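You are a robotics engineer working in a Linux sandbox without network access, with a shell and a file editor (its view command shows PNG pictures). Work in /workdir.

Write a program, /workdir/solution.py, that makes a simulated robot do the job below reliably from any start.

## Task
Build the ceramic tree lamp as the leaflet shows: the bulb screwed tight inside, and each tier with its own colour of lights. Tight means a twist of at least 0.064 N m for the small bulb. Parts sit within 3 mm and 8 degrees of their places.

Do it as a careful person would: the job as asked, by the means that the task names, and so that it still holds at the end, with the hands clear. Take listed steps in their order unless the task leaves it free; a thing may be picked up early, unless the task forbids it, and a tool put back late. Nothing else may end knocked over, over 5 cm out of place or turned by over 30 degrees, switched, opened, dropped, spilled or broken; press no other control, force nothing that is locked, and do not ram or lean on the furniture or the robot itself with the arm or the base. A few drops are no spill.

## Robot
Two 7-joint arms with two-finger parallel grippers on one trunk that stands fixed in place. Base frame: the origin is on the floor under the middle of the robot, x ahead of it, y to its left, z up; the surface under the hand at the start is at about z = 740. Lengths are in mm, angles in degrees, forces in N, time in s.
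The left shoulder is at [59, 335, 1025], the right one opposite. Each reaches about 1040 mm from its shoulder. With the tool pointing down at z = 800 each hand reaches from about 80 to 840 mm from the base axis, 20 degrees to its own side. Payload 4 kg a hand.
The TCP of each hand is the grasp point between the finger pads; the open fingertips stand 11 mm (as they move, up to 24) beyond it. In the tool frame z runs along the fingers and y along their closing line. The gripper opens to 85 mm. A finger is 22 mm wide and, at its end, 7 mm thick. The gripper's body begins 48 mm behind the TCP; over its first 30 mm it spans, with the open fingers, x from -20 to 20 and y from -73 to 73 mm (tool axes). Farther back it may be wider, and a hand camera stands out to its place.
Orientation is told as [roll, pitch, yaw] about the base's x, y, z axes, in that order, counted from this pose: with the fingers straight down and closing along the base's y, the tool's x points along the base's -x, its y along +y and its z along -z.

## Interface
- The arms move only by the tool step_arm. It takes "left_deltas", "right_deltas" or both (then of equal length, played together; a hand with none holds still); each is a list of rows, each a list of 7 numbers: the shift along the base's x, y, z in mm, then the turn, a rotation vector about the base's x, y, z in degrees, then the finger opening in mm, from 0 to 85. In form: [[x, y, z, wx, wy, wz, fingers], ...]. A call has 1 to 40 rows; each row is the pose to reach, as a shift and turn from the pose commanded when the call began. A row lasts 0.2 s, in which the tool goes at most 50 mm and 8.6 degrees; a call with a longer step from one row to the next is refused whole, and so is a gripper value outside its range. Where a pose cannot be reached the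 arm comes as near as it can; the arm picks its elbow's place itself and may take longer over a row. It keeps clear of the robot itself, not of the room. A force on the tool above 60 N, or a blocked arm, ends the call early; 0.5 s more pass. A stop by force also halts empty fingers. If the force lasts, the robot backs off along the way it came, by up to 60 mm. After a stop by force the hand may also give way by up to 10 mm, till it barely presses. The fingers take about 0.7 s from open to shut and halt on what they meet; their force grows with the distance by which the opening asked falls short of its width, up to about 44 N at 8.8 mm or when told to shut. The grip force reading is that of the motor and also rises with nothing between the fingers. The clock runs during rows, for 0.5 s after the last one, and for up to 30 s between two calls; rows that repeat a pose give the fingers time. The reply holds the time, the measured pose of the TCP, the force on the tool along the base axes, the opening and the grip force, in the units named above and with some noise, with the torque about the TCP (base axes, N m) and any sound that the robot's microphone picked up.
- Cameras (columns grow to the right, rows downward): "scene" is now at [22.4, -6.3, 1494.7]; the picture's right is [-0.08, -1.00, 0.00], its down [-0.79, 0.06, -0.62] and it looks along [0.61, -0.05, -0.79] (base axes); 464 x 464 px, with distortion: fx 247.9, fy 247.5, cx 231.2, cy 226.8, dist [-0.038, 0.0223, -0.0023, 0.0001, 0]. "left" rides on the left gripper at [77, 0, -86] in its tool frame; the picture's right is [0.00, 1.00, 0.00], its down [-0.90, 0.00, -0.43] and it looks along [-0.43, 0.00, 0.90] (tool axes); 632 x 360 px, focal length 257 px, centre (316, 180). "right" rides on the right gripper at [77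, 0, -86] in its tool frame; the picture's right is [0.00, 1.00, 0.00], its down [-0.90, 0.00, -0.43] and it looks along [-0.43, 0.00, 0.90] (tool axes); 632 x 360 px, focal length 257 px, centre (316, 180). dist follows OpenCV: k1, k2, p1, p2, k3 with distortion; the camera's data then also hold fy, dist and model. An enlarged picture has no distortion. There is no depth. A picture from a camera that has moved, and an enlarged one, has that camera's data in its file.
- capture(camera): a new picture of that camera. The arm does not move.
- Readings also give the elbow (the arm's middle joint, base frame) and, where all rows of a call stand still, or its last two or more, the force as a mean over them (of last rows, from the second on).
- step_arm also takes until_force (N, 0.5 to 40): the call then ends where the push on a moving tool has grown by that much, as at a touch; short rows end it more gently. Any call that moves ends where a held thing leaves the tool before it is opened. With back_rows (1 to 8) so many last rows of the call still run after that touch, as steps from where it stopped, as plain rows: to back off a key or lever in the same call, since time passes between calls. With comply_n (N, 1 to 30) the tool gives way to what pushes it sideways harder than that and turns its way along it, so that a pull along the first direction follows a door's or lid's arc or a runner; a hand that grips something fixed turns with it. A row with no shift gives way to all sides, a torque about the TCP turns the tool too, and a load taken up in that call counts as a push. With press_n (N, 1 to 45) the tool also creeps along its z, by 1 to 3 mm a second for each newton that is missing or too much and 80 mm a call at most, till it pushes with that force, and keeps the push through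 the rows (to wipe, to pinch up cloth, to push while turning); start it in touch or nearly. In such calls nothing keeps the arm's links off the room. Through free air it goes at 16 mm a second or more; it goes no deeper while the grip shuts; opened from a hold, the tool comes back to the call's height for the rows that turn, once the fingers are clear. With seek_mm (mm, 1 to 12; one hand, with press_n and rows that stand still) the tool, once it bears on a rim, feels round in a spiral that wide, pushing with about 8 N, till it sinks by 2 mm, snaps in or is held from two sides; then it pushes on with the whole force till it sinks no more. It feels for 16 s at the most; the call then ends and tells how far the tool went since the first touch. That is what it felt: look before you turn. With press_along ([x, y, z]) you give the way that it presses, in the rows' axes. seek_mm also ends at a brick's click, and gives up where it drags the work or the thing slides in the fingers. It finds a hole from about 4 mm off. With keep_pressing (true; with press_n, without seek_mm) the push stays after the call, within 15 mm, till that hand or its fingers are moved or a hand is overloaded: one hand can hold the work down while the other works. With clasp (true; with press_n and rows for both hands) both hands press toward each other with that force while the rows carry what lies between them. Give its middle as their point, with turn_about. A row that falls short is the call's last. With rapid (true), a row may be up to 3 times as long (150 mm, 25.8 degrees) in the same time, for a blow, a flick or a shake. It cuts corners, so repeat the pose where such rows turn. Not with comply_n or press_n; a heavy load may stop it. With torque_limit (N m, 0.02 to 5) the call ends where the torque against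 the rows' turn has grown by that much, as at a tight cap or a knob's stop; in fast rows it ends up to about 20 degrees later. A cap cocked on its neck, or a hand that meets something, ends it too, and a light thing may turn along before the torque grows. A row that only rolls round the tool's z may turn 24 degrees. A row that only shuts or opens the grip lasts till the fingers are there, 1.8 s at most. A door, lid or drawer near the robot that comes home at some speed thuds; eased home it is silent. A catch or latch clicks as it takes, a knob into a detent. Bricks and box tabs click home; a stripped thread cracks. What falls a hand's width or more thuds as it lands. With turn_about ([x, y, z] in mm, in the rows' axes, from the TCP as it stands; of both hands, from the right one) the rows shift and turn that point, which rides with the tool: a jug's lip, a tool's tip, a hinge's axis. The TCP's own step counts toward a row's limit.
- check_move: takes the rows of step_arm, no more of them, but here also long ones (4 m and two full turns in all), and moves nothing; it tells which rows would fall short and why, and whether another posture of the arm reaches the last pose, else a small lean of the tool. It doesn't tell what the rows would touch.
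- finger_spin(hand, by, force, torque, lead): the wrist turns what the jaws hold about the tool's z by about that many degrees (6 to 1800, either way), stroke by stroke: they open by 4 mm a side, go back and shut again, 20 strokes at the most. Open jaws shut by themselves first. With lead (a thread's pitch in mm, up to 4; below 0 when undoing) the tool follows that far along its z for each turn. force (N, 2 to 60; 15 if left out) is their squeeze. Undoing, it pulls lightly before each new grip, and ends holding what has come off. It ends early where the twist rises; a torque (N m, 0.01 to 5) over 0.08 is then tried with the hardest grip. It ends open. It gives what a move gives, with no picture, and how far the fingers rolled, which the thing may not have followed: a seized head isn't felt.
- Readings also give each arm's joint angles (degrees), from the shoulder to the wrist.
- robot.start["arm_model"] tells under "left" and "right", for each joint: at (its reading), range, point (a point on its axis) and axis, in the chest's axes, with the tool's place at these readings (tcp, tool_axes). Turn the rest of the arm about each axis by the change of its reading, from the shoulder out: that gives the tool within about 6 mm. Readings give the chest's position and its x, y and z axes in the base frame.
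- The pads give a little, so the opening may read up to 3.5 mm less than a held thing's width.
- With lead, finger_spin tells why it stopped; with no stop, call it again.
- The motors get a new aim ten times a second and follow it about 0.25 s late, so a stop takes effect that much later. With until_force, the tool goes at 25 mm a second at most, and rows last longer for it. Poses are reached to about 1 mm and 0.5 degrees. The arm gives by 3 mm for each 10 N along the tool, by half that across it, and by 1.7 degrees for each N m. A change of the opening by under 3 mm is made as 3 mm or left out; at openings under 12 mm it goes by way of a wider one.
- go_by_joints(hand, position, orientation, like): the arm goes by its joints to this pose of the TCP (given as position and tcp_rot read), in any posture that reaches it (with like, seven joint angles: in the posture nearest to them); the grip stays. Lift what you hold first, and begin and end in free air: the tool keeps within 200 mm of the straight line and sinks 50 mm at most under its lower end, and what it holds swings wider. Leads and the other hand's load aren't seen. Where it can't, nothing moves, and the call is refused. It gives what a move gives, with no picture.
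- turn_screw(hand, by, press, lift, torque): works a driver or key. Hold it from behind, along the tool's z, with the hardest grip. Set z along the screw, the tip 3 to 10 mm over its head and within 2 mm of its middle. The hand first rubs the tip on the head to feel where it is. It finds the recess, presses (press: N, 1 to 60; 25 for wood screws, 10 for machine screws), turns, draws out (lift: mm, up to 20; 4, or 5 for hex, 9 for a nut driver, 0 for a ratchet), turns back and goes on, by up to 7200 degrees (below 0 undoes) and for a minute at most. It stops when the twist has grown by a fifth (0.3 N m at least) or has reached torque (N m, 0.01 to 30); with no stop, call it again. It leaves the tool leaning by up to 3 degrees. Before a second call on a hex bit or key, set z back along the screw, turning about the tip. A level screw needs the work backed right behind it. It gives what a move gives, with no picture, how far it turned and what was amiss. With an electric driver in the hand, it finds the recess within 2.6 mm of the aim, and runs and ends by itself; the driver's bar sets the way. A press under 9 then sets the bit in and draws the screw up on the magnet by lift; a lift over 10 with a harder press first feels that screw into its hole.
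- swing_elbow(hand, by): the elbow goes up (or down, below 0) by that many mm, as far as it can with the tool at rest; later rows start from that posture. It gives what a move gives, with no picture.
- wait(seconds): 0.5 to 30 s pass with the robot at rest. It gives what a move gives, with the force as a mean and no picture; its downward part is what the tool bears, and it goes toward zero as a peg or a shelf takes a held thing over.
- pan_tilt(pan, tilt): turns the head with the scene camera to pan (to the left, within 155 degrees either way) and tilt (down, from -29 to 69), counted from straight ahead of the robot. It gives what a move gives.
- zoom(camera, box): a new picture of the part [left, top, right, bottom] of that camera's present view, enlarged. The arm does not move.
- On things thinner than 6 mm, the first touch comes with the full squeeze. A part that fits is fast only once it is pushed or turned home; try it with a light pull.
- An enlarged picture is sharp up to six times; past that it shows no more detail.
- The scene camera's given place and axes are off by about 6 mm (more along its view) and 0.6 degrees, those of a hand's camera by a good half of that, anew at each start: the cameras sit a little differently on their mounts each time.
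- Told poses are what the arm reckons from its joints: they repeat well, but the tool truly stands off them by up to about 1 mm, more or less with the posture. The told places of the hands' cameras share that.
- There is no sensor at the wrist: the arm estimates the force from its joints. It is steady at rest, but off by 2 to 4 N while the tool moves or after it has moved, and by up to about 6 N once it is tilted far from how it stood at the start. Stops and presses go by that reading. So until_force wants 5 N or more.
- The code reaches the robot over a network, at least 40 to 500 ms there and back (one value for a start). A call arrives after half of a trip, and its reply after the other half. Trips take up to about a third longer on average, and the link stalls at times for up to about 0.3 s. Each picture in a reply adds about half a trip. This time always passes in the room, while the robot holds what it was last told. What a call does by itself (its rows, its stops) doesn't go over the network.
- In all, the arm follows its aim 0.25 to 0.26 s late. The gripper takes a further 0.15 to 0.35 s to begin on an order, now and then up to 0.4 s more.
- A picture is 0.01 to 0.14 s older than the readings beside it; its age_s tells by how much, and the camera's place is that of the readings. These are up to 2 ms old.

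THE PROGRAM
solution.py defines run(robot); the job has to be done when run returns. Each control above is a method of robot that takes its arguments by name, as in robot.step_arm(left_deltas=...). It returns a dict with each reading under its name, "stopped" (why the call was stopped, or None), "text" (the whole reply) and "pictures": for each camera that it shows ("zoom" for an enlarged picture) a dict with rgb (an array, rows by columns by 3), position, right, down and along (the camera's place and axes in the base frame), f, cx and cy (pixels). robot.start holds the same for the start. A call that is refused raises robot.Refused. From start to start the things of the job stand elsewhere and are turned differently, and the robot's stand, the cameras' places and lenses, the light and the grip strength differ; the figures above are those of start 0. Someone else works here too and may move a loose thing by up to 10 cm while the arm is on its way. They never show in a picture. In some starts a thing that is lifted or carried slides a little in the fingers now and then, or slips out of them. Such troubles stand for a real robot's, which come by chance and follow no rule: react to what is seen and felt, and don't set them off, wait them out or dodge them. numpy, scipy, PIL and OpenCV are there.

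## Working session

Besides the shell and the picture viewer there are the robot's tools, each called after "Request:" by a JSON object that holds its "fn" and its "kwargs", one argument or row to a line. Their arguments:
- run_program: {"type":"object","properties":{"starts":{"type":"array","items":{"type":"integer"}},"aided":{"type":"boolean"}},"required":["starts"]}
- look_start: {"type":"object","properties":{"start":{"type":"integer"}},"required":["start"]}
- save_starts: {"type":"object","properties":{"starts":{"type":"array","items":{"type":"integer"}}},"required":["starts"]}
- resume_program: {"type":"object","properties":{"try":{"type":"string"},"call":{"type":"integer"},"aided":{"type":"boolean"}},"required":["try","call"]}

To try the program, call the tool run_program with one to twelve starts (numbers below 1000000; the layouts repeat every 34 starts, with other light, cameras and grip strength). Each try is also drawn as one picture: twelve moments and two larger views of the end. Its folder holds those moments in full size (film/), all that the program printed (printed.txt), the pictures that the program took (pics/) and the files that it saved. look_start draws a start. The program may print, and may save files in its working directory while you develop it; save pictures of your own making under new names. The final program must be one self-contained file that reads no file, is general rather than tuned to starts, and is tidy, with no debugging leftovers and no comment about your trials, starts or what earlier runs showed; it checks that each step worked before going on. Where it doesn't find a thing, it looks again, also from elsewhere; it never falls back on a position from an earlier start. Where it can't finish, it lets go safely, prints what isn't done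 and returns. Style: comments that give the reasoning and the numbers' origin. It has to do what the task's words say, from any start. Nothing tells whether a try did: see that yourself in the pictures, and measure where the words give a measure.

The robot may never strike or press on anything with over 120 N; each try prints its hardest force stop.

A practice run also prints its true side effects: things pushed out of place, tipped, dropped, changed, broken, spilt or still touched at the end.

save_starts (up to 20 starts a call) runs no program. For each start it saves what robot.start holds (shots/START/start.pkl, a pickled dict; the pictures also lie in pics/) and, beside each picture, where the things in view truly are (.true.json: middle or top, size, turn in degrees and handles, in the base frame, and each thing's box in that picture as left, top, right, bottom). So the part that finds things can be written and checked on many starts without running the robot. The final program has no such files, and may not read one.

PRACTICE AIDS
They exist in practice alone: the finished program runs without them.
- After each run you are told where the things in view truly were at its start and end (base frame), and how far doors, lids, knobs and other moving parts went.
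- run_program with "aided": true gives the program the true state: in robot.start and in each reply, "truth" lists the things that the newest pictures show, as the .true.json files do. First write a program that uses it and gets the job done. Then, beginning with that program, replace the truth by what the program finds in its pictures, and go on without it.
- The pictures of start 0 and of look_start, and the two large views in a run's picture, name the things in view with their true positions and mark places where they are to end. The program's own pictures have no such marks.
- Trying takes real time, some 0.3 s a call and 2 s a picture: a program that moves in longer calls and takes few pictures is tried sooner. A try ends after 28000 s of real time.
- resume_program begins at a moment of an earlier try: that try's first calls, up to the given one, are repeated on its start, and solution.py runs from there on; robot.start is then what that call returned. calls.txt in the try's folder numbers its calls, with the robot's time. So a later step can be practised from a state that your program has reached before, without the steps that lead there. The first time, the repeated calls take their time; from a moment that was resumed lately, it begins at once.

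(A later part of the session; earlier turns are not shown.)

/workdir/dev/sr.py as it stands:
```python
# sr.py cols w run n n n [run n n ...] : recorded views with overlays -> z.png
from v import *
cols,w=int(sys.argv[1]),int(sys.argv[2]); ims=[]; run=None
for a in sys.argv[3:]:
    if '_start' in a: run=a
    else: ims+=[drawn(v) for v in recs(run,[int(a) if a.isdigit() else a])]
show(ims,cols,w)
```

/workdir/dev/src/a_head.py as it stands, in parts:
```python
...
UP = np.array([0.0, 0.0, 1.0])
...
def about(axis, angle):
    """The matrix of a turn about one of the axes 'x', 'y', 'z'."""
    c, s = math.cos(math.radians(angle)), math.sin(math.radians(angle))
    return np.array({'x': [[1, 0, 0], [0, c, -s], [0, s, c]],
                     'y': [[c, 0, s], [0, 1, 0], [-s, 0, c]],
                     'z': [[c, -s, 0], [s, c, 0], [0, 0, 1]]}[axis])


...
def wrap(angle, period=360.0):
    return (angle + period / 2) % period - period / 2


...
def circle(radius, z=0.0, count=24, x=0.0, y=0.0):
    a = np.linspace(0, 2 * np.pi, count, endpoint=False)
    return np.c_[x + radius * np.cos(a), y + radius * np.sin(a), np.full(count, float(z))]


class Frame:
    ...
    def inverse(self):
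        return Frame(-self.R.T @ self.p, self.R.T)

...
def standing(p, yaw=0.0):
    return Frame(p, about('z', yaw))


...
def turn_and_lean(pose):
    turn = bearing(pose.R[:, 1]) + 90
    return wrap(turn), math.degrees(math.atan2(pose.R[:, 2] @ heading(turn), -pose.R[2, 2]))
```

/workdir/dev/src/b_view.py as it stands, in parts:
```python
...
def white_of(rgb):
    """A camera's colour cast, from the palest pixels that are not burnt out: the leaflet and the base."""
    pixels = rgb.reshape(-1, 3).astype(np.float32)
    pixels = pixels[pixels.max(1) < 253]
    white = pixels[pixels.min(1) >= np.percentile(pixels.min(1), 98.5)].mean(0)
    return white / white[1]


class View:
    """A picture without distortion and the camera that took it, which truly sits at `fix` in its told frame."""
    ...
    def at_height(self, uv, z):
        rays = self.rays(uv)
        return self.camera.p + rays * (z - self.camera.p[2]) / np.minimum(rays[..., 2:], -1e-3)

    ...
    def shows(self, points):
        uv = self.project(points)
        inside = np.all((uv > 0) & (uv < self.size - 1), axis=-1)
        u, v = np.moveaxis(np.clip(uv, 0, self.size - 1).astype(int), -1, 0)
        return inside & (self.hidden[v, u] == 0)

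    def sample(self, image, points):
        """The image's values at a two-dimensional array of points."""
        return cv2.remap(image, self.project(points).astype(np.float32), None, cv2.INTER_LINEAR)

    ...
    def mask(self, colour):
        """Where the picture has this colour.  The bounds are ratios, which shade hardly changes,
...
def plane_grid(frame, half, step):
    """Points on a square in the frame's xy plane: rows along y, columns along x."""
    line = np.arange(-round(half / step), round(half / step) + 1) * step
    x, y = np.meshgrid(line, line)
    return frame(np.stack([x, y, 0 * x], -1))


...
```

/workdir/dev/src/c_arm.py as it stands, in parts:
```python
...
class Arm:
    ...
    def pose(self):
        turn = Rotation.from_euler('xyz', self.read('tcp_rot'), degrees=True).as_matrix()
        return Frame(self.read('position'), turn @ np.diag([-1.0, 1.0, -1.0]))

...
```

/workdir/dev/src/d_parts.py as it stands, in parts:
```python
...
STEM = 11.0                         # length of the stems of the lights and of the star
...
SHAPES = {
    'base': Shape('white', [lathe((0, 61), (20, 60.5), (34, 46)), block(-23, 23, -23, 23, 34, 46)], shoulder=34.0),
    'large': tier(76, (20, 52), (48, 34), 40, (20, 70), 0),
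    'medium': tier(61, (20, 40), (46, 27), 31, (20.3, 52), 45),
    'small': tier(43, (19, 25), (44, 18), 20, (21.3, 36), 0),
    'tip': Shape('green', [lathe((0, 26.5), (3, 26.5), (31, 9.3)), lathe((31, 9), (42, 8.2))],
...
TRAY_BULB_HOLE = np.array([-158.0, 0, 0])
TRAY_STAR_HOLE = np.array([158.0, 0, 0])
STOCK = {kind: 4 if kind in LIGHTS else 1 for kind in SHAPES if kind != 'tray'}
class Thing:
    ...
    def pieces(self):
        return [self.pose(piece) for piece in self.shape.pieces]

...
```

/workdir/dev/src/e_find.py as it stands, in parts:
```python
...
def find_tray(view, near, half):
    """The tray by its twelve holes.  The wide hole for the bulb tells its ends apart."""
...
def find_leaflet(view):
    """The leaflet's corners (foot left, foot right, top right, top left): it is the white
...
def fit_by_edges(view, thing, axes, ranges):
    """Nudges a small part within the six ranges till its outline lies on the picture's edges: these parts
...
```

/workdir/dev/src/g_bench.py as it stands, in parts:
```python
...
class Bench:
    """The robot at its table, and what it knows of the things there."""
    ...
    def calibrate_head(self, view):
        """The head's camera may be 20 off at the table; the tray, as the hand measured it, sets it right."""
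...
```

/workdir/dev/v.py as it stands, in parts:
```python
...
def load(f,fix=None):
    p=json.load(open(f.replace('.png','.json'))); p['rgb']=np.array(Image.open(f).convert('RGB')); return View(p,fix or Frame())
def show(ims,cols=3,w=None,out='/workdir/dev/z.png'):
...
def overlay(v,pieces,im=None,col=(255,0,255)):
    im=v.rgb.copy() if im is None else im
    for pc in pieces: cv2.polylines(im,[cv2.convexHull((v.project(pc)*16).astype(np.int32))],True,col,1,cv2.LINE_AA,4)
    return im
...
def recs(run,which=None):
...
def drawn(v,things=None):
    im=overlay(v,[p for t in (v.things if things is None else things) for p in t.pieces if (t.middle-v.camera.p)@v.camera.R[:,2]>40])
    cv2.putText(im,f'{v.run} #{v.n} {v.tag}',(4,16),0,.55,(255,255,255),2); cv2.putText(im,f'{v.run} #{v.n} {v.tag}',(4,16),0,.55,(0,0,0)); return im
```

Request:
{"fn": "run_program", "kwargs": {
  "starts": [219,215,233,230]
}}

```text
start 219: the program ran to its end; ended at 1095 s after 501 calls; force stops 0; side effects: lamp blue is still touched; picture: runs/024_start219/film.png
truly, at the start (base frame, mm): lamp base middle [707.0, -76.0, 763.0], turned 40.0 degrees; large tree tier middle [856.0, 44.0, 770.0], turned -139.0 degrees; red twist light middle [817.0, 160.0, 758.0], turned 141.0 degrees; red twist light middle [361.0, -92.0, 758.0], turned -54.0 degrees; red twist light middle [583.0, 151.0, 758.0], turned -93.0 degrees; red twist light middle [629.0, -143.0, 758.0], turned -24.0 degrees; medium tree tier middle [562.0, -241.0, 769.0], turned -39.0 degrees; yellow twist light middle [740.0, 288.0, 758.0], turned -169.0 degrees; yellow twist light middle [433.0, 9.0, 758.0], turned 124.0 degrees; yellow twist light middle [594.0, -43.0, 758.0], turned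 50.0 degrees; yellow twist light middle [528.0, 80.0, 758.0], turned 65.0 degrees; small tree tier middle [425.0, -158.0, 768.0], turned -116.0 degrees; blue twist light middle [698.0, 245.0, 758.0], turned -177.0 degrees; blue twist light middle [739.0, 81.0, 758.0], turned 122.0 degrees; blue twist light middle [484.0, 71.0, 758.0], turned 18.0 degrees; blue twist light middle [532.0, -140.0, 758.0], turned -41.0 degrees
truly, at the end (base frame, mm): lamp base middle [705.0, -77.0, 763.0], turned 36.0 degrees; large tree tier middle [706.0, -77.0, 804.0], turned 126.0 degrees; red twist light middle [762.0, -35.0, 801.0], turned 124.0 degrees; red twist light middle [649.0, -118.0, 801.0], turned -57.0 degrees; red twist light middle [665.0, -20.0, 801.0], turned -139.0 degrees; red twist light middle [747.0, -133.0, 801.0], turned -99.0 degrees; medium tree tier middle [706.0, -76.0, 851.0], turned -53.0 degrees; yellow twist light middle [757.0, -83.0, 849.0], turned 162.0 degrees; yellow twist light middle [698.0, -127.0, 849.0], turned 154.0 degrees; yellow twist light middle [654.0, -69.0, 849.0], turned 80.0 degrees; yellow twist light middle [713.0, -24.0, 849.0], turned -175.0 degrees; small tree tier middle [706.0, -76.0, 896.0], turned -143.0 degrees; blue twist light middle [727.0, -104.0, 895.0], turned -148.0 degrees; blue twist light middle [288.0, 531.0, 1060.0], turned 179.0 degrees; blue twist light middle [678.0, -97.0, 895.0], turned 1.0 degrees; blue twist light middle [684.0, -47.0, 895.0], turned 80.0 degrees

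start 215: the program ran to its end; ended at 51 s after 28 calls; force stops 0; side effects: none; picture: runs/024_start215/film.png
truly, at the start (base frame, mm): lamp base middle [468.0, 267.0, 763.0], turned -92.0 degrees; large tree tier middle [523.0, 443.0, 770.0], turned -86.0 degrees; red twist light middle [466.0, 553.0, 758.0], turned 128.0 degrees; red twist light middle [597.0, 262.0, 758.0], turned 147.0 degrees; red twist light middle [291.0, 548.0, 758.0], turned 76.0 degrees; red twist light middle [258.0, 43.0, 758.0], turned -44.0 degrees; medium tree tier middle [497.0, 101.0, 769.0], turned -6.0 degrees; yellow twist light middle [398.0, 373.0, 758.0], turned -103.0 degrees; yellow twist light middle [247.0, 88.0, 758.0], turned 113.0 degrees; yellow twist light middle [255.0, 200.0, 758.0], turned 90.0 degrees; small tree tier middle [351.0, -4.0, 768.0], turned -84.0 degrees; blue twist light middle [290.0, -85.0, 758.0], turned 28.0 degrees; blue twist light middle [584.0, 213.0, 758.0], turned -156.0 degrees; blue twist light middle [439.0, -11.0, 758.0], turned -90.0 degrees; tree tip middle [374.0, 565.0, 761.0], turned 11.0 degrees; star middle [327.0, 93.0, 774.0], turned -90.0 degrees
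truly, at the end (base frame, mm): lamp base middle [468.0, 267.0, 763.0], turned -92.0 degrees; large tree tier middle [523.0, 443.0, 770.0], turned -86.0 degrees; red twist light middle [466.0, 553.0, 758.0], turned 128.0 degrees; red twist light middle [597.0, 262.0, 758.0], turned 147.0 degrees; red twist light middle [291.0, 548.0, 758.0], turned 76.0 degrees; red twist light middle [258.0, 43.0, 758.0], turned -44.0 degrees; medium tree tier middle [497.0, 101.0, 769.0], turned -6.0 degrees; yellow twist light middle [398.0, 373.0, 758.0], turned -103.0 degrees; yellow twist light middle [247.0, 88.0, 758.0], turned 113.0 degrees; yellow twist light middle [255.0, 200.0, 758.0], turned 90.0 degrees; small tree tier middle [351.0, -4.0, 768.0], turned -84.0 degrees; blue twist light middle [290.0, -85.0, 758.0], turned 28.0 degrees; blue twist light middle [584.0, 213.0, 758.0], turned -156.0 degrees; blue twist light middle [439.0, -11.0, 758.0], turned -90.0 degrees; tree tip middle [374.0, 565.0, 761.0], turned 11.0 degrees; star middle [327.0, 93.0, 774.0], turned -90.0 degrees

start 233: the program ran to its end; ended at 956 s after 539 calls; force stops 0; side effects: none; picture: runs/024_start233/film.png
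truly, at the start (base frame, mm): lamp base middle [554.0, -166.0, 763.0], turned -128.0 degrees; large tree tier middle [739.0, -40.0, 770.0], turned 56.0 degrees; red twist light middle [632.0, 175.0, 758.0], turned -87.0 degrees; red twist light middle [664.0, 157.0, 758.0], turned -118.0 degrees; medium tree tier middle [487.0, -340.0, 769.0], turned 50.0 degrees; yellow twist light middle [831.0, 31.0, 758.0], turned -22.0 degrees; yellow twist light middle [422.0, -3.0, 758.0], turned -84.0 degrees; yellow twist light middle [605.0, 132.0, 758.0], turned -19.0 degrees; small tree tier middle [309.0, -307.0, 768.0], turned -101.0 degrees; blue twist light middle [535.0, 106.0, 758.0], turned 141.0 degrees; blue twist light middle [421.0, -81.0, 765.0], turned -135.0 degrees; blue twist light middle [460.0, 18.0, 758.0], turned 50.0 degrees; blue twist light middle [619.0, -93.0, 758.0], turned 40.0 degrees; tree tip middle [689.0, 102.0, 761.0], turned -135.0 degrees; star middle [368.0, -165.0, 774.0], turned -135.0 degrees; small bulb middle [692.0, -222.0, 751.0], turned -150.0 degrees
truly, at the end (base frame, mm): lamp base middle [555.0, -165.0, 763.0], turned -135.0 degrees; large tree tier middle [555.0, -165.0, 804.0], turned 45.0 degrees; red twist light middle [506.0, -115.0, 801.0], turned -101.0 degrees; red twist light middle [506.0, -214.0, 801.0], turned 138.0 degrees; red twist light middle [605.0, -116.0, 801.0], turned 158.0 degrees; red twist light middle [604.0, -215.0, 801.0], turned -105.0 degrees; medium tree tier middle [555.0, -165.0, 851.0], turned 45.0 degrees; yellow twist light middle [555.0, -216.0, 849.0], turned -34.0 degrees; yellow twist light middle [504.0, -165.0, 849.0], turned -66.0 degrees; yellow twist light middle [608.0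, -165.0, 849.0], turned -128.0 degrees; yellow twist light middle [555.0, -112.0, 849.0], turned 28.0 degrees; small tree tier middle [555.0, -164.0, 896.0], turned -135.0 degrees; blue twist light middle [530.0, -189.0, 895.0], turned 146.0 degrees; blue twist light middle [581.0, -139.0, 895.0], turned -118.0 degrees; blue twist light middle [581.0, -189.0, 895.0], turned 32.0 degrees; blue twist light middle [530.0, -139.0, 895.0], turned 109.0 degrees

start 230: the program ran to its end; ended at 313 s after 141 calls; force stops 0; side effects: none; picture: runs/024_start230/film.png
truly, at the start (base frame, mm): lamp base middle [683.0, -52.0, 763.0], turned -130.0 degrees; large tree tier middle [845.0, 56.0, 770.0], turned -117.0 degrees; red twist light middle [839.0, 237.0, 758.0], turned 2.0 degrees; red twist light middle [651.0, -218.0, 758.0], turned -41.0 degrees; red twist light middle [560.0, 47.0, 765.0], turned -134.0 degrees; red twist light middle [664.0, 241.0, 758.0], turned -36.0 degrees; medium tree tier middle [573.0, -159.0, 769.0], turned -127.0 degrees; yellow twist light middle [445.0, 26.0, 758.0], turned 46.0 degrees; yellow twist light middle [538.0, 99.0, 758.0], turned 137.0 degrees; yellow twist light middle [530.0, -295.0, 758.0], turned 104.0 degrees; yellow twist light middle [890.0, 183.0, 758.0], turned 139.0 degrees; small tree tier middle [406.0, -140.0, 768.0], turned -135.0 degrees; blue twist light middle [571.0, 146.0, 758.0], turned 74.0 degrees; blue twist light middle [415.0, -20.0, 758.0], turned -1.0 degrees; blue twist light middle [725.0, 226.0, 758.0], turned -50.0 degrees; blue twist light middle [363.0, -88.0, 758.0], turned -134.0 degrees
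truly, at the end (base frame, mm): lamp base middle [683.0, -52.0, 763.0], turned -130.0 degrees; large tree tier middle [845.0, 56.0, 770.0], turned -117.0 degrees; red twist light middle [839.0, 237.0, 758.0], turned 2.0 degrees; red twist light middle [560.0, 47.0, 765.0], turned -134.0 degrees; red twist light middle [664.0, 241.0, 758.0], turned -36.0 degrees; medium tree tier middle [573.0, -159.0, 769.0], turned -127.0 degrees; yellow twist light middle [445.0, 26.0, 758.0], turned 46.0 degrees; yellow twist light middle [538.0, 99.0, 758.0], turned 137.0 degrees; yellow twist light middle [530.0, -295.0, 758.0], turned 104.0 degrees; yellow twist light middle [890.0, 183.0, 758.0], turned 139.0 degrees; small tree tier middle [406.0, -140.0, 768.0], turned -135.0 degrees; blue twist light middle [571.0, 146.0, 758.0], turned 74.0 degrees; blue twist light middle [415.0, -20.0, 758.0], turned -1.0 degrees; blue twist light middle [725.0, 226.0, 758.0], turned -50.0 degrees; blue twist light middle [363.0, -88.0, 758.0], turned -134.0 degrees; tree tip middle [778.0, 197.0, 761.0], turned -135.0 degrees
```

```bash
cd /workdir; echo 233; tail -18 runs/024_start233/log.txt | cut -c1-200; echo 215; cat runs/024_start215/log.txt | cut -c1-200; echo 230; cat runs/024_start230/log.txt | cut -c1-200; echo 219; tail -42 runs/024_start219/log.txt | cut -c1-200
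```

```text
233
  896 put star [556.2 -163.6 943.0] [45.2 -0.4]
  901   #118 hover 0.37 [-0.0 -1.2 -1.4] [0.0 0.0 0.0] 12.00
  901   #119 mouth None
  904   #120 mouth2 [-0.6 -0.5 0.0]
  906   #121 hover 0.36 [0.0 0.2 -1.5] [0.0 0.0 0.0] 12.00
  911   feel [0.0 0.0 0.0] stopped in row 7 (right hand): 10.87 [0.2 -1.7 3.5] 12.00
  915   feel [1.7 0.0 0.0] stopped in row 8 (right hand): 10.97 [1.6 -2.1 1.1] 12.00
  919   feel [-1.7 0.0 0.0] stopped in row 7 (right hand): 10.97 [1.7 -1.2 2.2] 12.00
  923   feel [0.9 1.5 0.0] stopped in row 7 (right hand): 10.97 [0.5 -1.2 1.4] 12.00
  927   feel [-0.9 -1.5 0.0] stopped in row 7 (right hand): 10.97 [1.6 -0.9 2.5] 12.00
  931   feel [-0.8 1.5 0.0] stopped in row 7 (right hand): 10.97 [1.2 -1.8 1.4] 12.00
  936   feel [0.8 -1.5 0.0] stopped in row 8 (right hand): 10.87 [0.8 -0.8 2.0] 12.00
  940   feel [3.4 0.0 0.0] stopped in row 7 (right hand): 10.97 [-0.2 -3.0 2.0] 12.00
  946   feel [2.8 2.0 0.0] stopped in row 18 (right hand) -0.03 [1.3 -2.5 0.9] 12.00
  950   #122 placed 0.86 0.56 [1.0 -1.1 0.0] False
The lamp is built.
  955 END real 510.87 cpu 67.87
  955   #123 end
215
calibration left [ 0.3  5.5 -5.4  0.1  0.2  0.   1.6  3.5 -0.   0. ] [327.4 254.3 758. ] 31 0.0534478002329471
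Given up: the tray or the leaflet is not in sight.  Not done: ['base', 'bulb', 'large', 'red', 'red', 'red', 'red', 'medium', 'yellow', 'yellow', 'yellow', 'yellow', 'small', 'blue', 'blue', 'blue', '
   51 END real 35.96 cpu 10.56
230
calibration right [ 1.6  0.9 -1.8 -0.2 -0.3  0.  -1.2  1.   0.8 -0.1] [590.7  47.8 758.8] 58 0.10427020794344058
   56 ready (red yellow blue) (bulb) 19
   56 == step base after call 38
   66   #0 base [683.5 -52.2 740.0] -40.85
   73 switch 139.15
   73 == step bulb after call 45
   73 stopover; direct None
   73 take bulb left 9.79 [72.2 24.0] [748.6 278.7 764.9] 59.00 16.00
calibration left [ 4.2 -0.8 -5.1 -0.   0.1  0.3 -1.6  0.   0.1 -0. ] [589.7  47.9 758.1] 60 0.4001066540647192
  112   #1 wide
  112   #2 close (0.71 True) [-3.6 0.3 0.0] -0.95
  120   #3 gripped 0.63 [-0.0 -0.3 0.0] [0.0 0.0 0.0] 58.80
  121 put bulb [612.5 -247.9 750.9] [-15.0 23.9]
  128   #4 hover 0.67 [0.0 0.0 0.5] [0.0 0.0 0.0] 58.80
  135   feel [0.0 0.0 0.0] stopped in row 20 (left hand): 0.12 [1.5 0.6 3.0] 58.80
  138 take bulb right 8.03 [-105.0 -16.0] [602.0 -287.1 770.6] 21.60 16.00
  151   #5 wide
Trying again: the bulb is no longer where it was.
  151 TROUBLE ([598.3 -298.6 814.0] 37.20)
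  156   #6 over 18
  156 == step bulb after call 99
Trying again: no hand can bring the bulb to its place.
  156 TROUBLE None
  156   #7 over 18
  156 == step bulb after call 109
Trying again: no hand can bring the bulb to its place.
  156 TROUBLE None
  156   #8 over 18
  156 == step bulb after call 119
Trying again: no hand can bring the bulb to its place.
  156 TROUBLE None
  156   #9 over 18
  156 == step bulb after call 129
Trying again: no hand can bring the bulb to its place.
  156 TROUBLE None
  156   #10 over 18
  156 == step bulb after call 139
Given up: no hand can bring the bulb to its place.  Not done: ['bulb', 'large', 'red', 'red', 'red', 'red', 'medium', 'yellow', 'yellow', 'yellow', 'yellow', 'small', 'blue', 'blue', 'blue', 'blue', '
  156 END real 360.94 cpu 252.61
  156   #11 end
219
  958   #100 placed 0.94 0.61 [-0.1 -0.1 0.0] False
  958 == step blue after call 441
  958 take blue light right 10.45 [60.0 40.0] [694.3 233.5 776.4] 12.40 16.00
  992   #101 wide
  992   #102 close (0.81 True) [0.1 0.2 0.0] 0.00
 1002   #103 gripped 0.45 [-0.3 0.8 0.0] [0.0 0.0 0.0] 12.50
 1004 put blue light [727.5 -107.0 878.3] [89.6 39.9]
 1012   #104 hover 0.68 [-1.2 -1.4 0.7] [0.0 3.5 -0.0] 12.50
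 1012   #105 mouth None
 1016   #106 mouth2 [0.2 1.4 0.0]
 1020   #107 hover 0.73 [-0.0 0.1 -0.3] [0.0 0.0 0.0] 12.50
 1030   #108 deep None [0.1 0.0 1.1] [2.1 -1.0 1.8]
 1036   #109 placed 0.86 0.58 [-0.4 1.3 0.0] False
 1036 == step blue after call 471
 1036 stopover; direct None
 1036 take blue light left 2.49 [-15.0 4.0] [736.6 80.5 781.6] 12.40 16.00
 1056   #110 wide
 1056   #111 close (0.77 True) [0.4 -0.1 0.0] 0.00
 1066   #112 gripped 0.75 [0.1 -0.3 0.0] [0.0 0.0 0.0] 12.00
 1068 put blue light [476.2 -56.0 747.1] [-15.0 4.1]
 1073   #113 hover 0.61 [2.1 -0.6 1.7] [0.0 -6.5 0.0] 12.50
 1073   #114 mouth None
 1077   #115 mouth2 None
 1081   #116 mouth2 None
Trying again: the hole for the blue light is not where it was.
 1081 TROUBLE ([482.1 -21.6 813.6] 12.50)
 1083 == step blue after call 494
Trying again: the blue light does not reach its place in this grip.
 1083 TROUBLE ([482.9 -21.9 828.7] 12.50)
 1084 == step blue after call 495
Trying again: the blue light does not reach its place in this grip.
 1084 TROUBLE ([482.8 -22.1 844.0] 12.50)
 1086 == step blue after call 496
Trying again: the blue light does not reach its place in this grip.
 1086 TROUBLE ([482.6 -22.0 858.4] 12.50)
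 1088 == step blue after call 497
Trying again: the blue light does not reach its place in this grip.
 1088 TROUBLE ([483.5 -22.0 873.8] 12.50)
 1089 == step blue after call 498
Given up: the blue light does not reach its place in this grip.  Not done: ['blue', 'tip', 'star']
 1089 END real 554.54 cpu 122.08
 1094   #117 end
```

```bash
cd /workdir; grep -n -A22 "step tip" runs/024_start233/log.txt | head -24 | cut -c1-200; cd dev; python3 sr.py 4 480 024_start233 112 113 114 115 116 117 118 119 120 121 122 123
```

```text
181:  834 == step tip after call 462
182-  834 take tip left 1.79 [-47.5 8.0] [687.2 104.7 795.4] 18.00 16.00
183-  847   #110 wide
184-  847   #111 close (0.71 True) [0.5 -1.4 0.0] 2.36
185-  855   #112 gripped 1 [0.0 -0.3 -0.0] [0.0 0.0 0.0] 18.00
186-  857 put tip [556.0 -164.1 912.0] [-44.9 8.1]
187-  862   #113 hover 1 [0.0 0.0 0.4] [-0.0 -0.1 0.0] 18.00
188-  870   feel [0.0 0.0 0.0] stopped in row 20 (left hand): 0.13 [1.4 -2.6 0.2] 18.00
189-  875   #114 seated 1 [0.1 0.5 -0.0] 0.02 [0.1 0.5 0.0] 21.99
190-  875 == step star after call 485
191-  875 take star right 0.77 [48.5 0.0] [371.7 -163.5 797.5] 12.00 16.00
192-  887   #115 wide
193-  887   #116 close (0.88 True) [0.0 0.0 0.0] -2.40
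194-  894   #117 gripped 0.29 [1.4 -1.2 0.0] [0.0 0.0 0.0] 12.00
195-  896 put star [556.2 -163.6 943.0] [45.2 -0.4]
196-  901   #118 hover 0.37 [-0.0 -1.2 -1.4] [0.0 0.0 0.0] 12.00
197-  901   #119 mouth None
198-  904   #120 mouth2 [-0.6 -0.5 0.0]
199-  906   #121 hover 0.36 [0.0 0.2 -1.5] [0.0 0.0 0.0] 12.00
200-  911   feel [0.0 0.0 0.0] stopped in row 7 (right hand): 10.87 [0.2 -1.7 3.5] 12.00
201-  915   feel [1.7 0.0 0.0] stopped in row 8 (right hand): 10.97 [1.6 -2.1 1.1] 12.00
202-  919   feel [-1.7 0.0 0.0] stopped in row 7 (right hand): 10.97 [1.7 -1.2 2.2] 12.00
203-  923   feel [0.9 1.5 0.0] stopped in row 7 (right hand): 10.97 [0.5 -1.2 1.4] 12.00
```

View /workdir/dev/z.png

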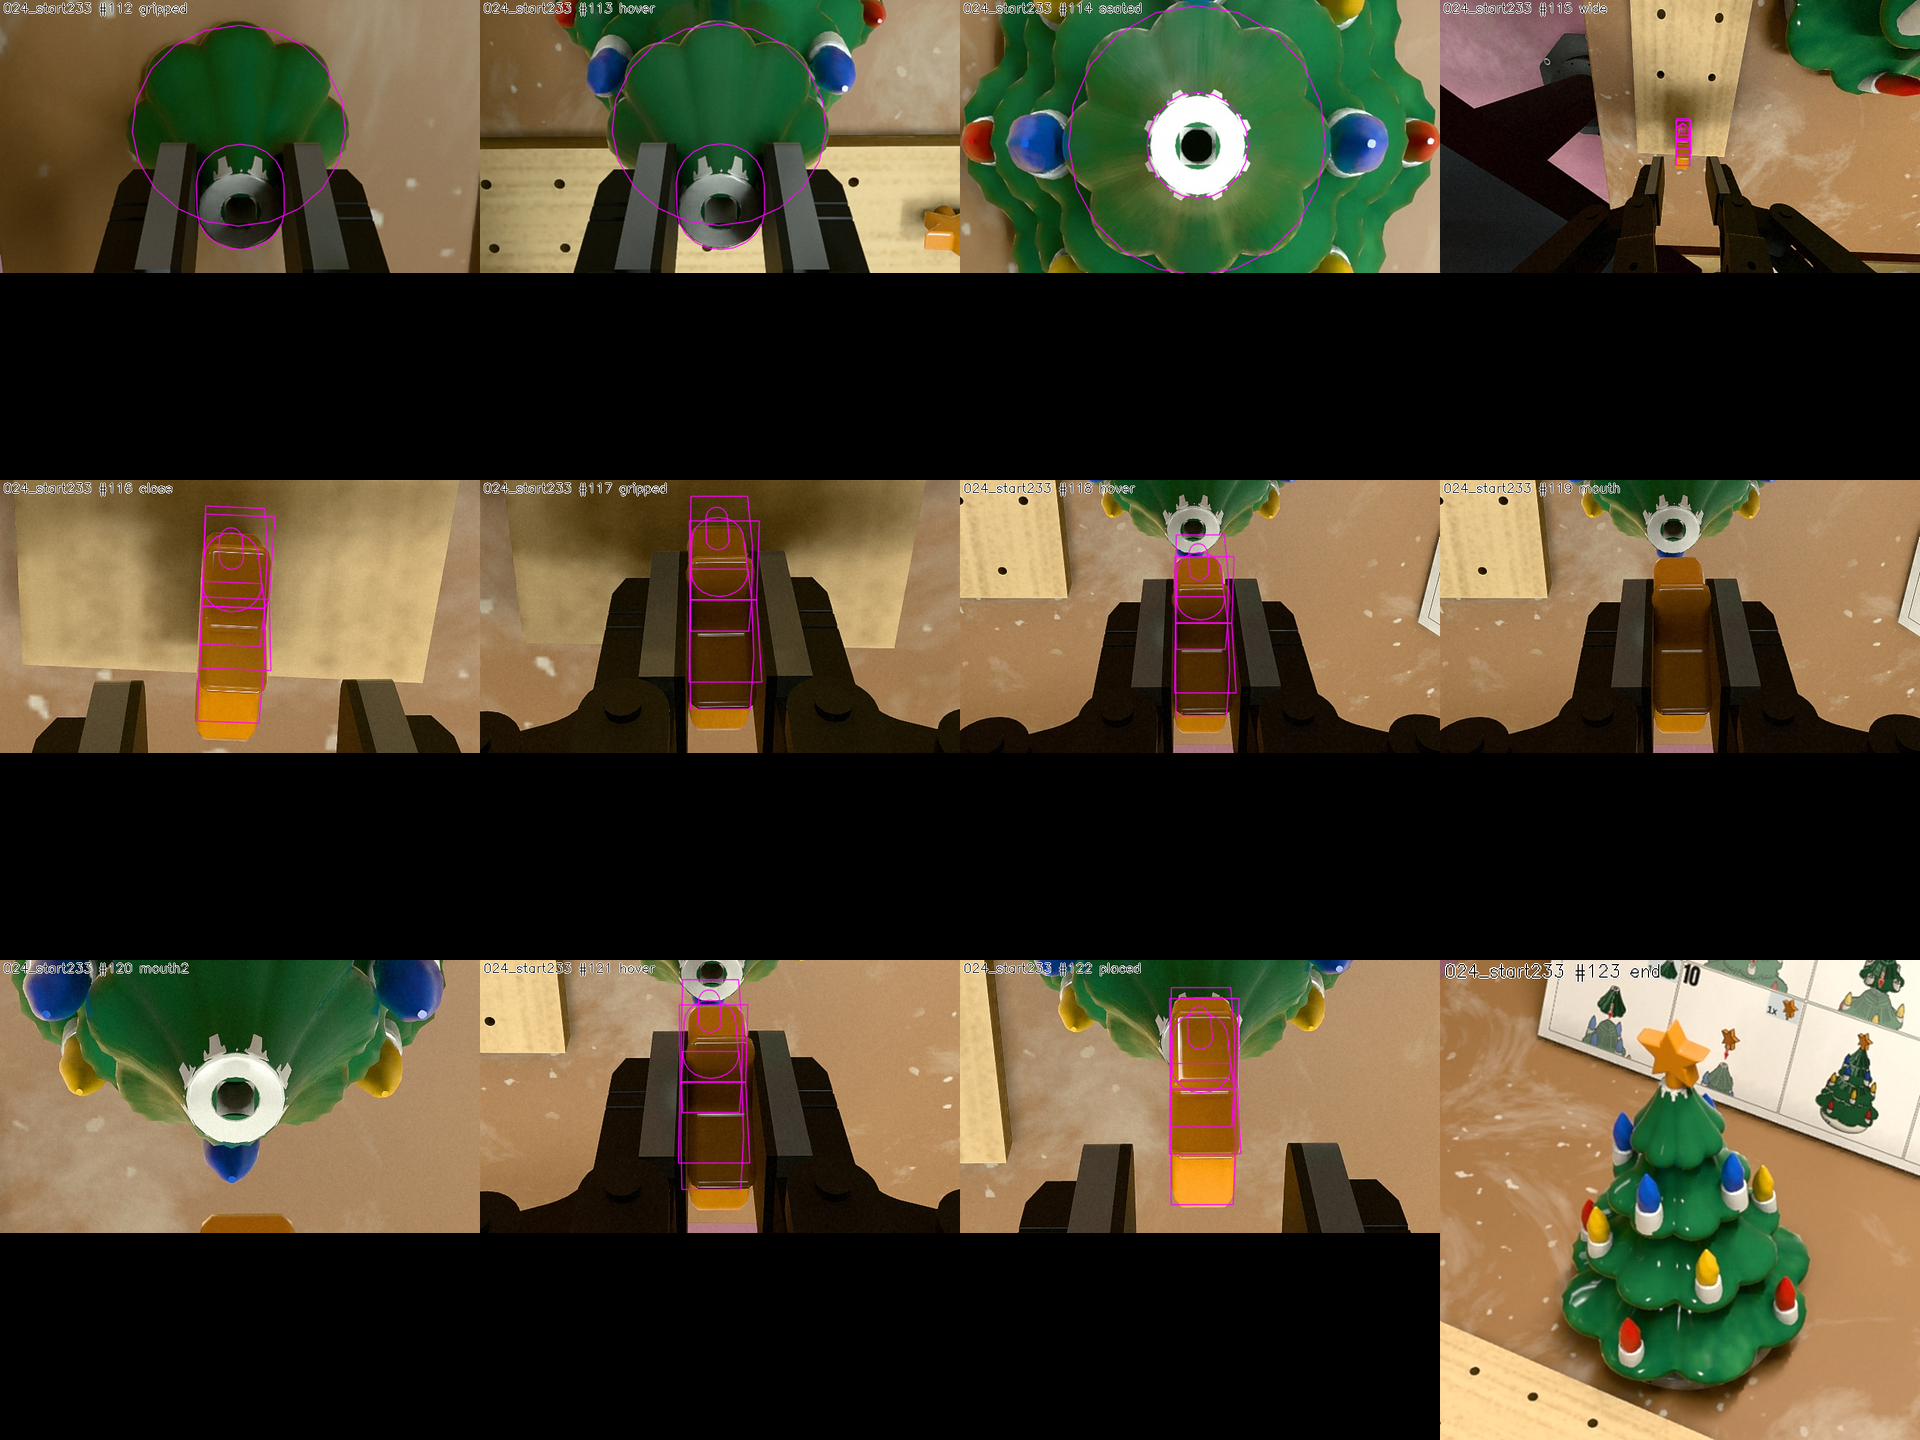

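```bash
cd /workdir/dev; cat > t34.py <<'E'
from v import *
for run,s in (('024_start233',29),('023_start9',9),('023_start11',11),('023_start1',1),('023_start2',2),('024_start219',15),('024_start230',26),('022_start3',3)):
    v=next(recs(run,[0])); tr=v.B.tray.pose
    out=[]
    for f in glob.glob(f'/workdir/shots/{s}/pics/*.true.json'):
        for t in json.load(open(f))['things']:
            if t['name']=='star' or 'strip' in t['name'] or 'rack' in t['name']: out.append((t['name'],tr.inverse()(t['centre']),t['yaw'],t['tilt'],t['size']))
    print(run,round(tr.yaw,1),out[:1])
ims=[]
for v in recs('024_start233',['wide','over','end']):
    tr=v.B.tray.pose
    if v.shows(tr(TRAY_STAR_HOLE)): ims.append(v.sample(v.rgb,plane_grid(standing(tr(TRAY_STAR_HOLE),tr.yaw),40,.3)))
for im in ims: cv2.drawMarker(im,(133,133),(255,0,255),0,20)
show(ims[-14:],7)
E
python3 t34.py
```

```text
024_start233 -134.6 [('star', array([162.21,  -2.15,  16.  ]), -135.0, 0, [42.0, 12.0, 55.0])]
023_start9 -135.2 [('star', array([162.13,  -0.15,  16.  ]), -135.0, 0, [42.0, 12.0, 55.0])]
023_start11 -90.1 [('star', array([162.26,   0.45,  16.  ]), -90.0, 0, [42.0, 12.0, 55.0])]
023_start1 -135.3 []
023_start2 -135.2 []
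024_start219 -135.2 []
024_start230 -134.6 []
022_start3 -134.9 []
```

View /workdir/dev/z.png

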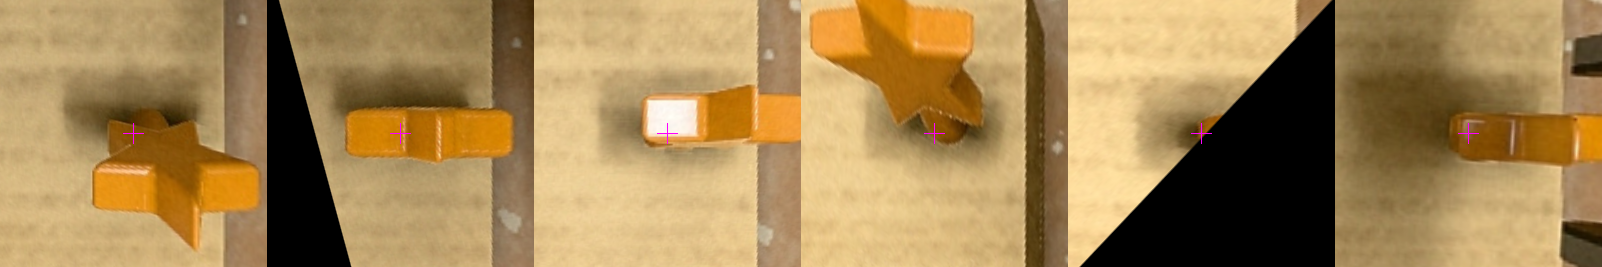

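```bash
cd /workdir/dev; sed -i 's/TRAY_STAR_HOLE = np.array(\[158.0/TRAY_STAR_HOLE = np.array([162.0/' src/d_parts.py; cat > t35.py <<'E'
from v import *
ims=[drawn(v) for v in recs('024_start230',[4,5])]+[drawn(v) for v in recs('024_start219',[113,115,116])]
v=next(recs('024_start230',[6])); im=drawn(v); h=im.shape[0]; ims.append(im[int(h*.25):int(h*.75),int(h*.1):int(h*.98)])
print([(str(t),t.pose.p,t.pose.R[:,2]) for t in v.B.loose if t.kind=='bulb'])
show(ims,3,632)
E
python3 t35.py; ls ../runs/024_start215/pics | tr '\n' ' '
```

```text
[('bulb', array([ 689.84, -351.33,  750.9 ]), array([ 0.76, -0.65,  0.  ]))]
000_left.json 000_left.png 000_right.json 000_right.png 000_scene.json 000_scene.png 011_scene.json 011_scene.png 012_zoom.json 012_zoom.png 013_zoom.json 013_zoom.png 014_zoom.json 014_zoom.png 015_zoom.json 015_zoom.png 016_zoom.json 016_zoom.png 017_zoom.json 017_zoom.png 018_zoom.json 018_zoom.png 019_zoom.json 019_zoom.png 020_zoom.json 020_zoom.png 025_zoom.json 025_zoom.png 026_zoom.json 026_zoom.png 031_zoom.json 031_zoom.png 035_zoom.json 035_zoom.png 
```

View /workdir/dev/z.png

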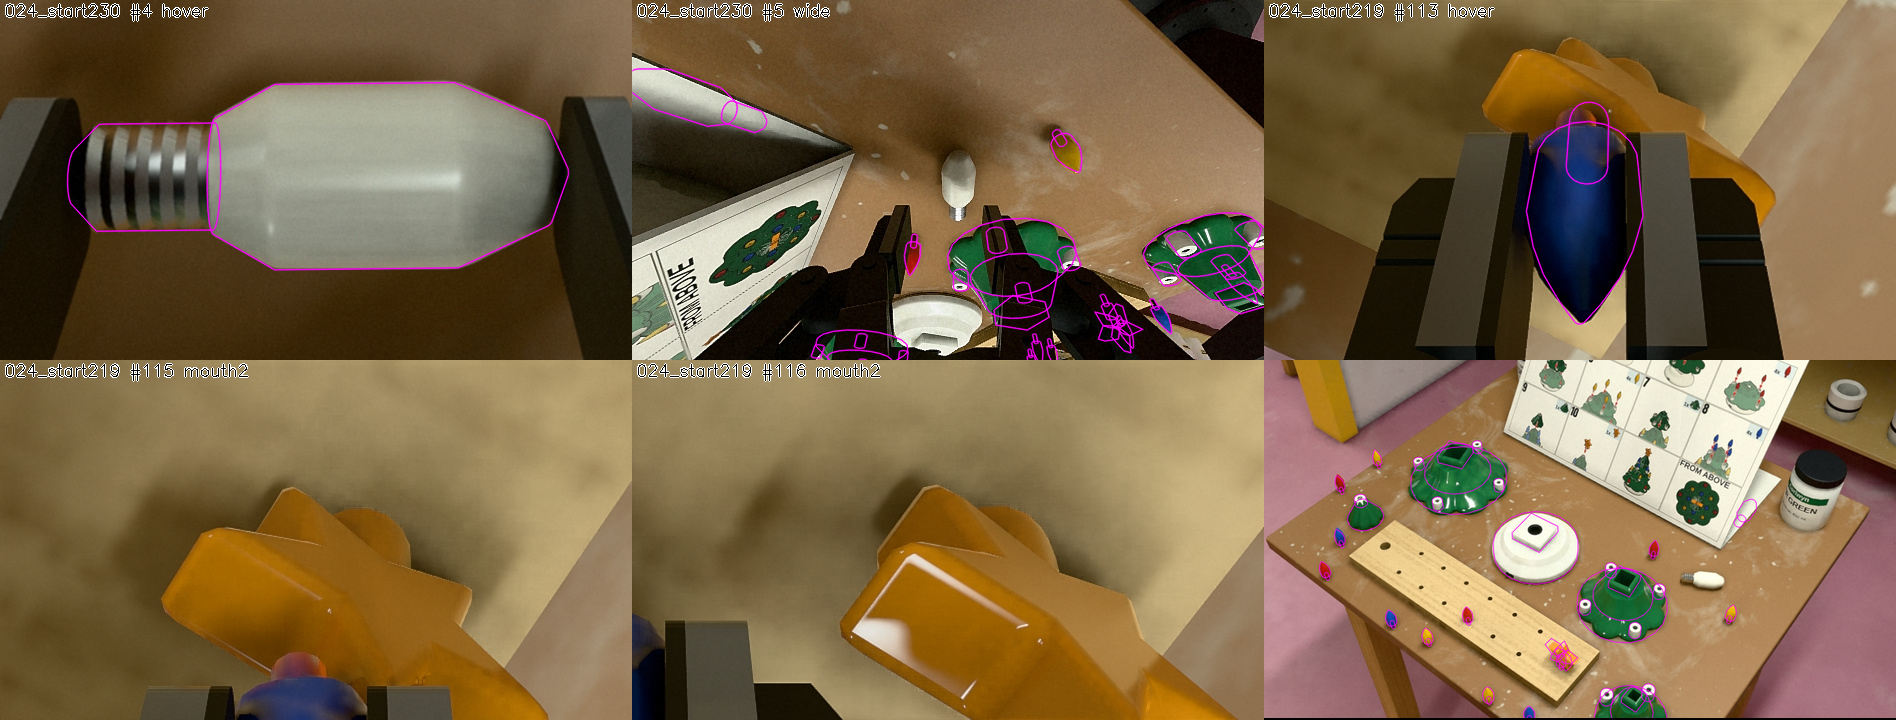

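```bash
cd /workdir/dev; cat >> v.py <<'E'
def pic(f):
    p=json.load(open(f.replace('.png','.json'))); p['rgb']=np.array(Image.open(f).convert('RGB')); return p
def mosaic(run,nth=0):
    fs=sorted(glob.glob(f'/workdir/runs/{run}/pics/*.png')); i=[k for k,f in enumerate(fs) if f.endswith('scene.png')][1+nth]
    tiles=[pic(f) for f in fs[i+1:i+10]]; first,width=tiles[0],len(tiles[0]['rgb']); margin=int(.9*width)
    large=View(dict(first,rgb=np.zeros((width+2*margin,)*2+(3,),np.uint8),cx=first['cx']+margin,cy=first['cy']+margin),white=white_of(pic(fs[2])['rgb']))
    for tile in map(View,tiles[::-1]):
        ratio=large.f/tile.f; cv2.warpAffine(tile.rgb,np.c_[ratio*np.eye(2),large.middle-ratio*tile.middle],tuple(large.size),large.rgb,borderMode=cv2.BORDER_TRANSPARENT)
    return large
E
cat > t36.py <<'E'
from v import *
v=mosaic('024_start215'); c=v.at_height(v.size/2,790)
tr=find_tray(v,c,450); print(tr.p,tr.yaw,find_leaflet(v))
B=Bench.__new__(Bench); B.centre=c; B.tray=Thing('tray',standing((327.4,254.3,758),-90.05)); B.calibrate_head(v); print(B.head_fix.p,Rotation.from_matrix(B.head_fix.R).as_rotvec(degrees=True))
tr=find_tray(v,c,450); print(tr and tr.p,find_leaflet(v))
ims=[v.rgb,v.mask('white')*255]
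show(ims,2,800)
for v in recs('024_start233',[116,117,118,121,122]):
    t=v.things[0]
    if v.n==116: t=Thing('star',standing(v.B.tray.pose(TRAY_STAR_HOLE)-STEM*UP,t.pose.yaw))
    ax=about('z',turn_and_lean(v.hand)[0])
    p,f=fit_by_edges(v,t,ax,[(-6,6),(-2.1,2.1),(0,0),(0,0),(0,0),(-4,4)]); print(v.n,ax.T@(p.p-t.pose.p),wrap(p.yaw-t.pose.yaw),f)
E
python3 t36.py
```

```text
[325.39 248.71 758.  ] -89.97809679312932 [[ 642.5   457.75  740.  ]
 [ 643.96   37.32  740.  ]
 [ 792.55   37.29 1001.26]
 [ 791.06  457.73 1001.21]]
[-2.82 -2.8  -1.38] [ 0.09 -0.06  0.07]
[327.41 254.31 758.  ] [[ 646.59  464.6   740.  ]
 [ 647.21   41.83  740.  ]
 [ 796.25   41.22 1002.52]
 [ 795.77  463.99 1002.76]]
116 [0.37 0.23 0.  ] 0.0 0.5455729056905644
117 [-4.8  -0.07  0.  ] 0.0 0.32914573098865174
118 [-4.65 -0.15  0.  ] 0.0 0.4848031351760826
121 [-4.95 -1.2   0.  ] 0.0 0.48609857588612926
122 [-2.55 -0.    0.  ] 0.0 0.575189120113856
```

View /workdir/dev/z.png

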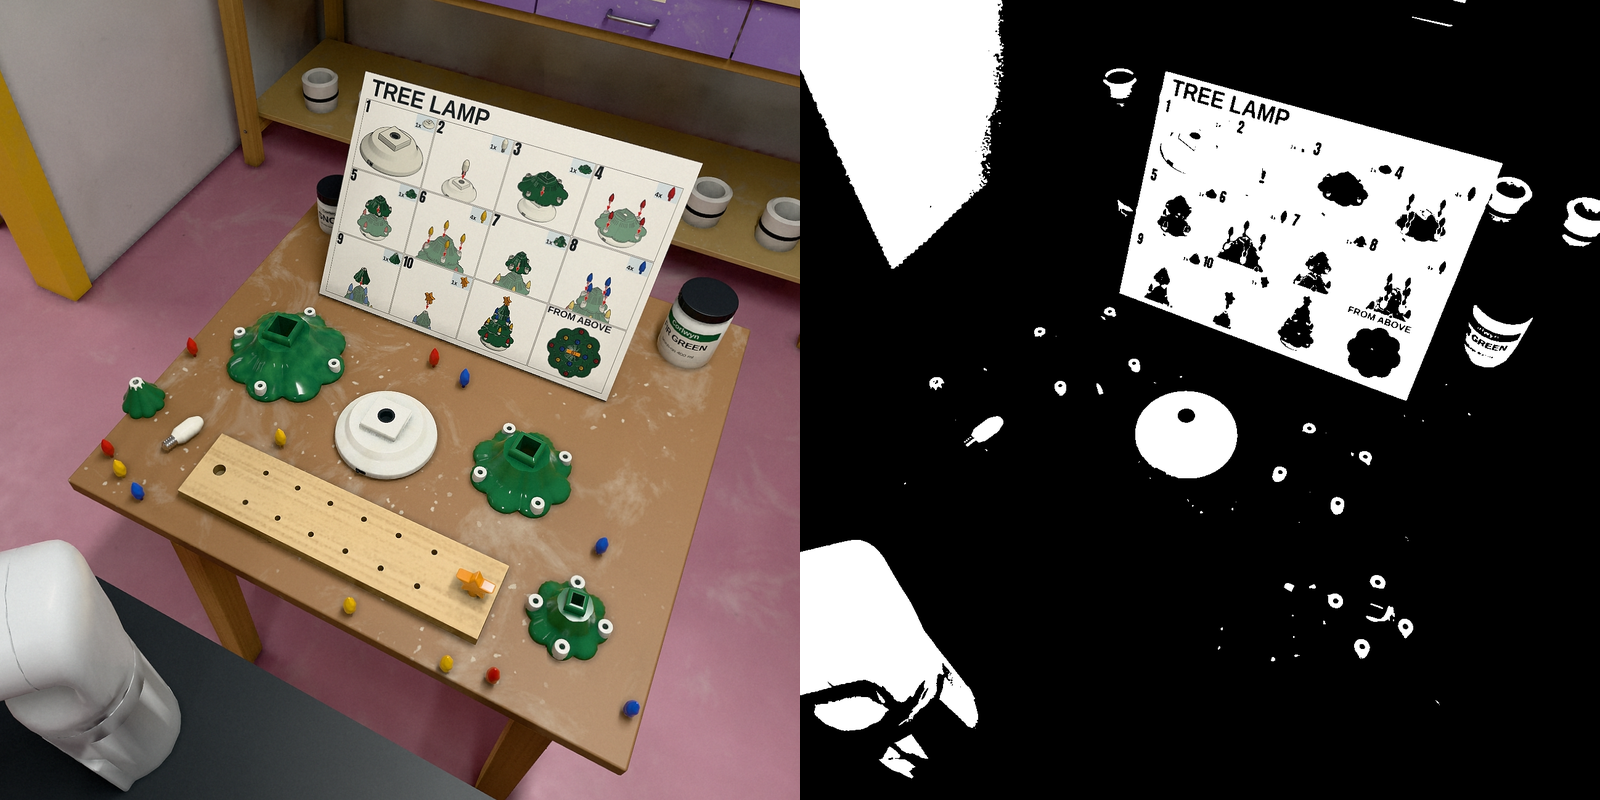

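```bash
cd /workdir/dev; cat > t36.py <<'E'
from v import *
v=View(pic('/workdir/runs/024_start215/pics/025_zoom.png'))
tr=find_tray(v,np.array([325.4,248.7,758]),220); print(tr.p,tr.yaw)
show([overlay(v,[tr(SHAPES['tray'].pieces[0]),tr(TRAY_BULB_HOLE+circle(7))])]+[pic(f'/workdir/runs/024_start215/pics/0{n}_zoom.png')['rgb'] for n in (26,31,35)],2)
E
python3 t36.py; cat ../runs/024_start215/calls.txt | tail -14 | tr '\n' ';'
```

```text
[326.06 293.41 758.  ] -90.1130037744738
15 22.1 s zoom;16 22.3 s zoom;17 22.6 s zoom;18 34.8 s step_arm;19 37.9 s step_arm;20 39.3 s wait;21 39.5 s zoom;22 40.0 s zoom;23 44.0 s step_arm;24 45.1 s wait;25 45.3 s zoom;26 49.4 s step_arm;27 50.6 s wait;28 50.8 s zoom;
```

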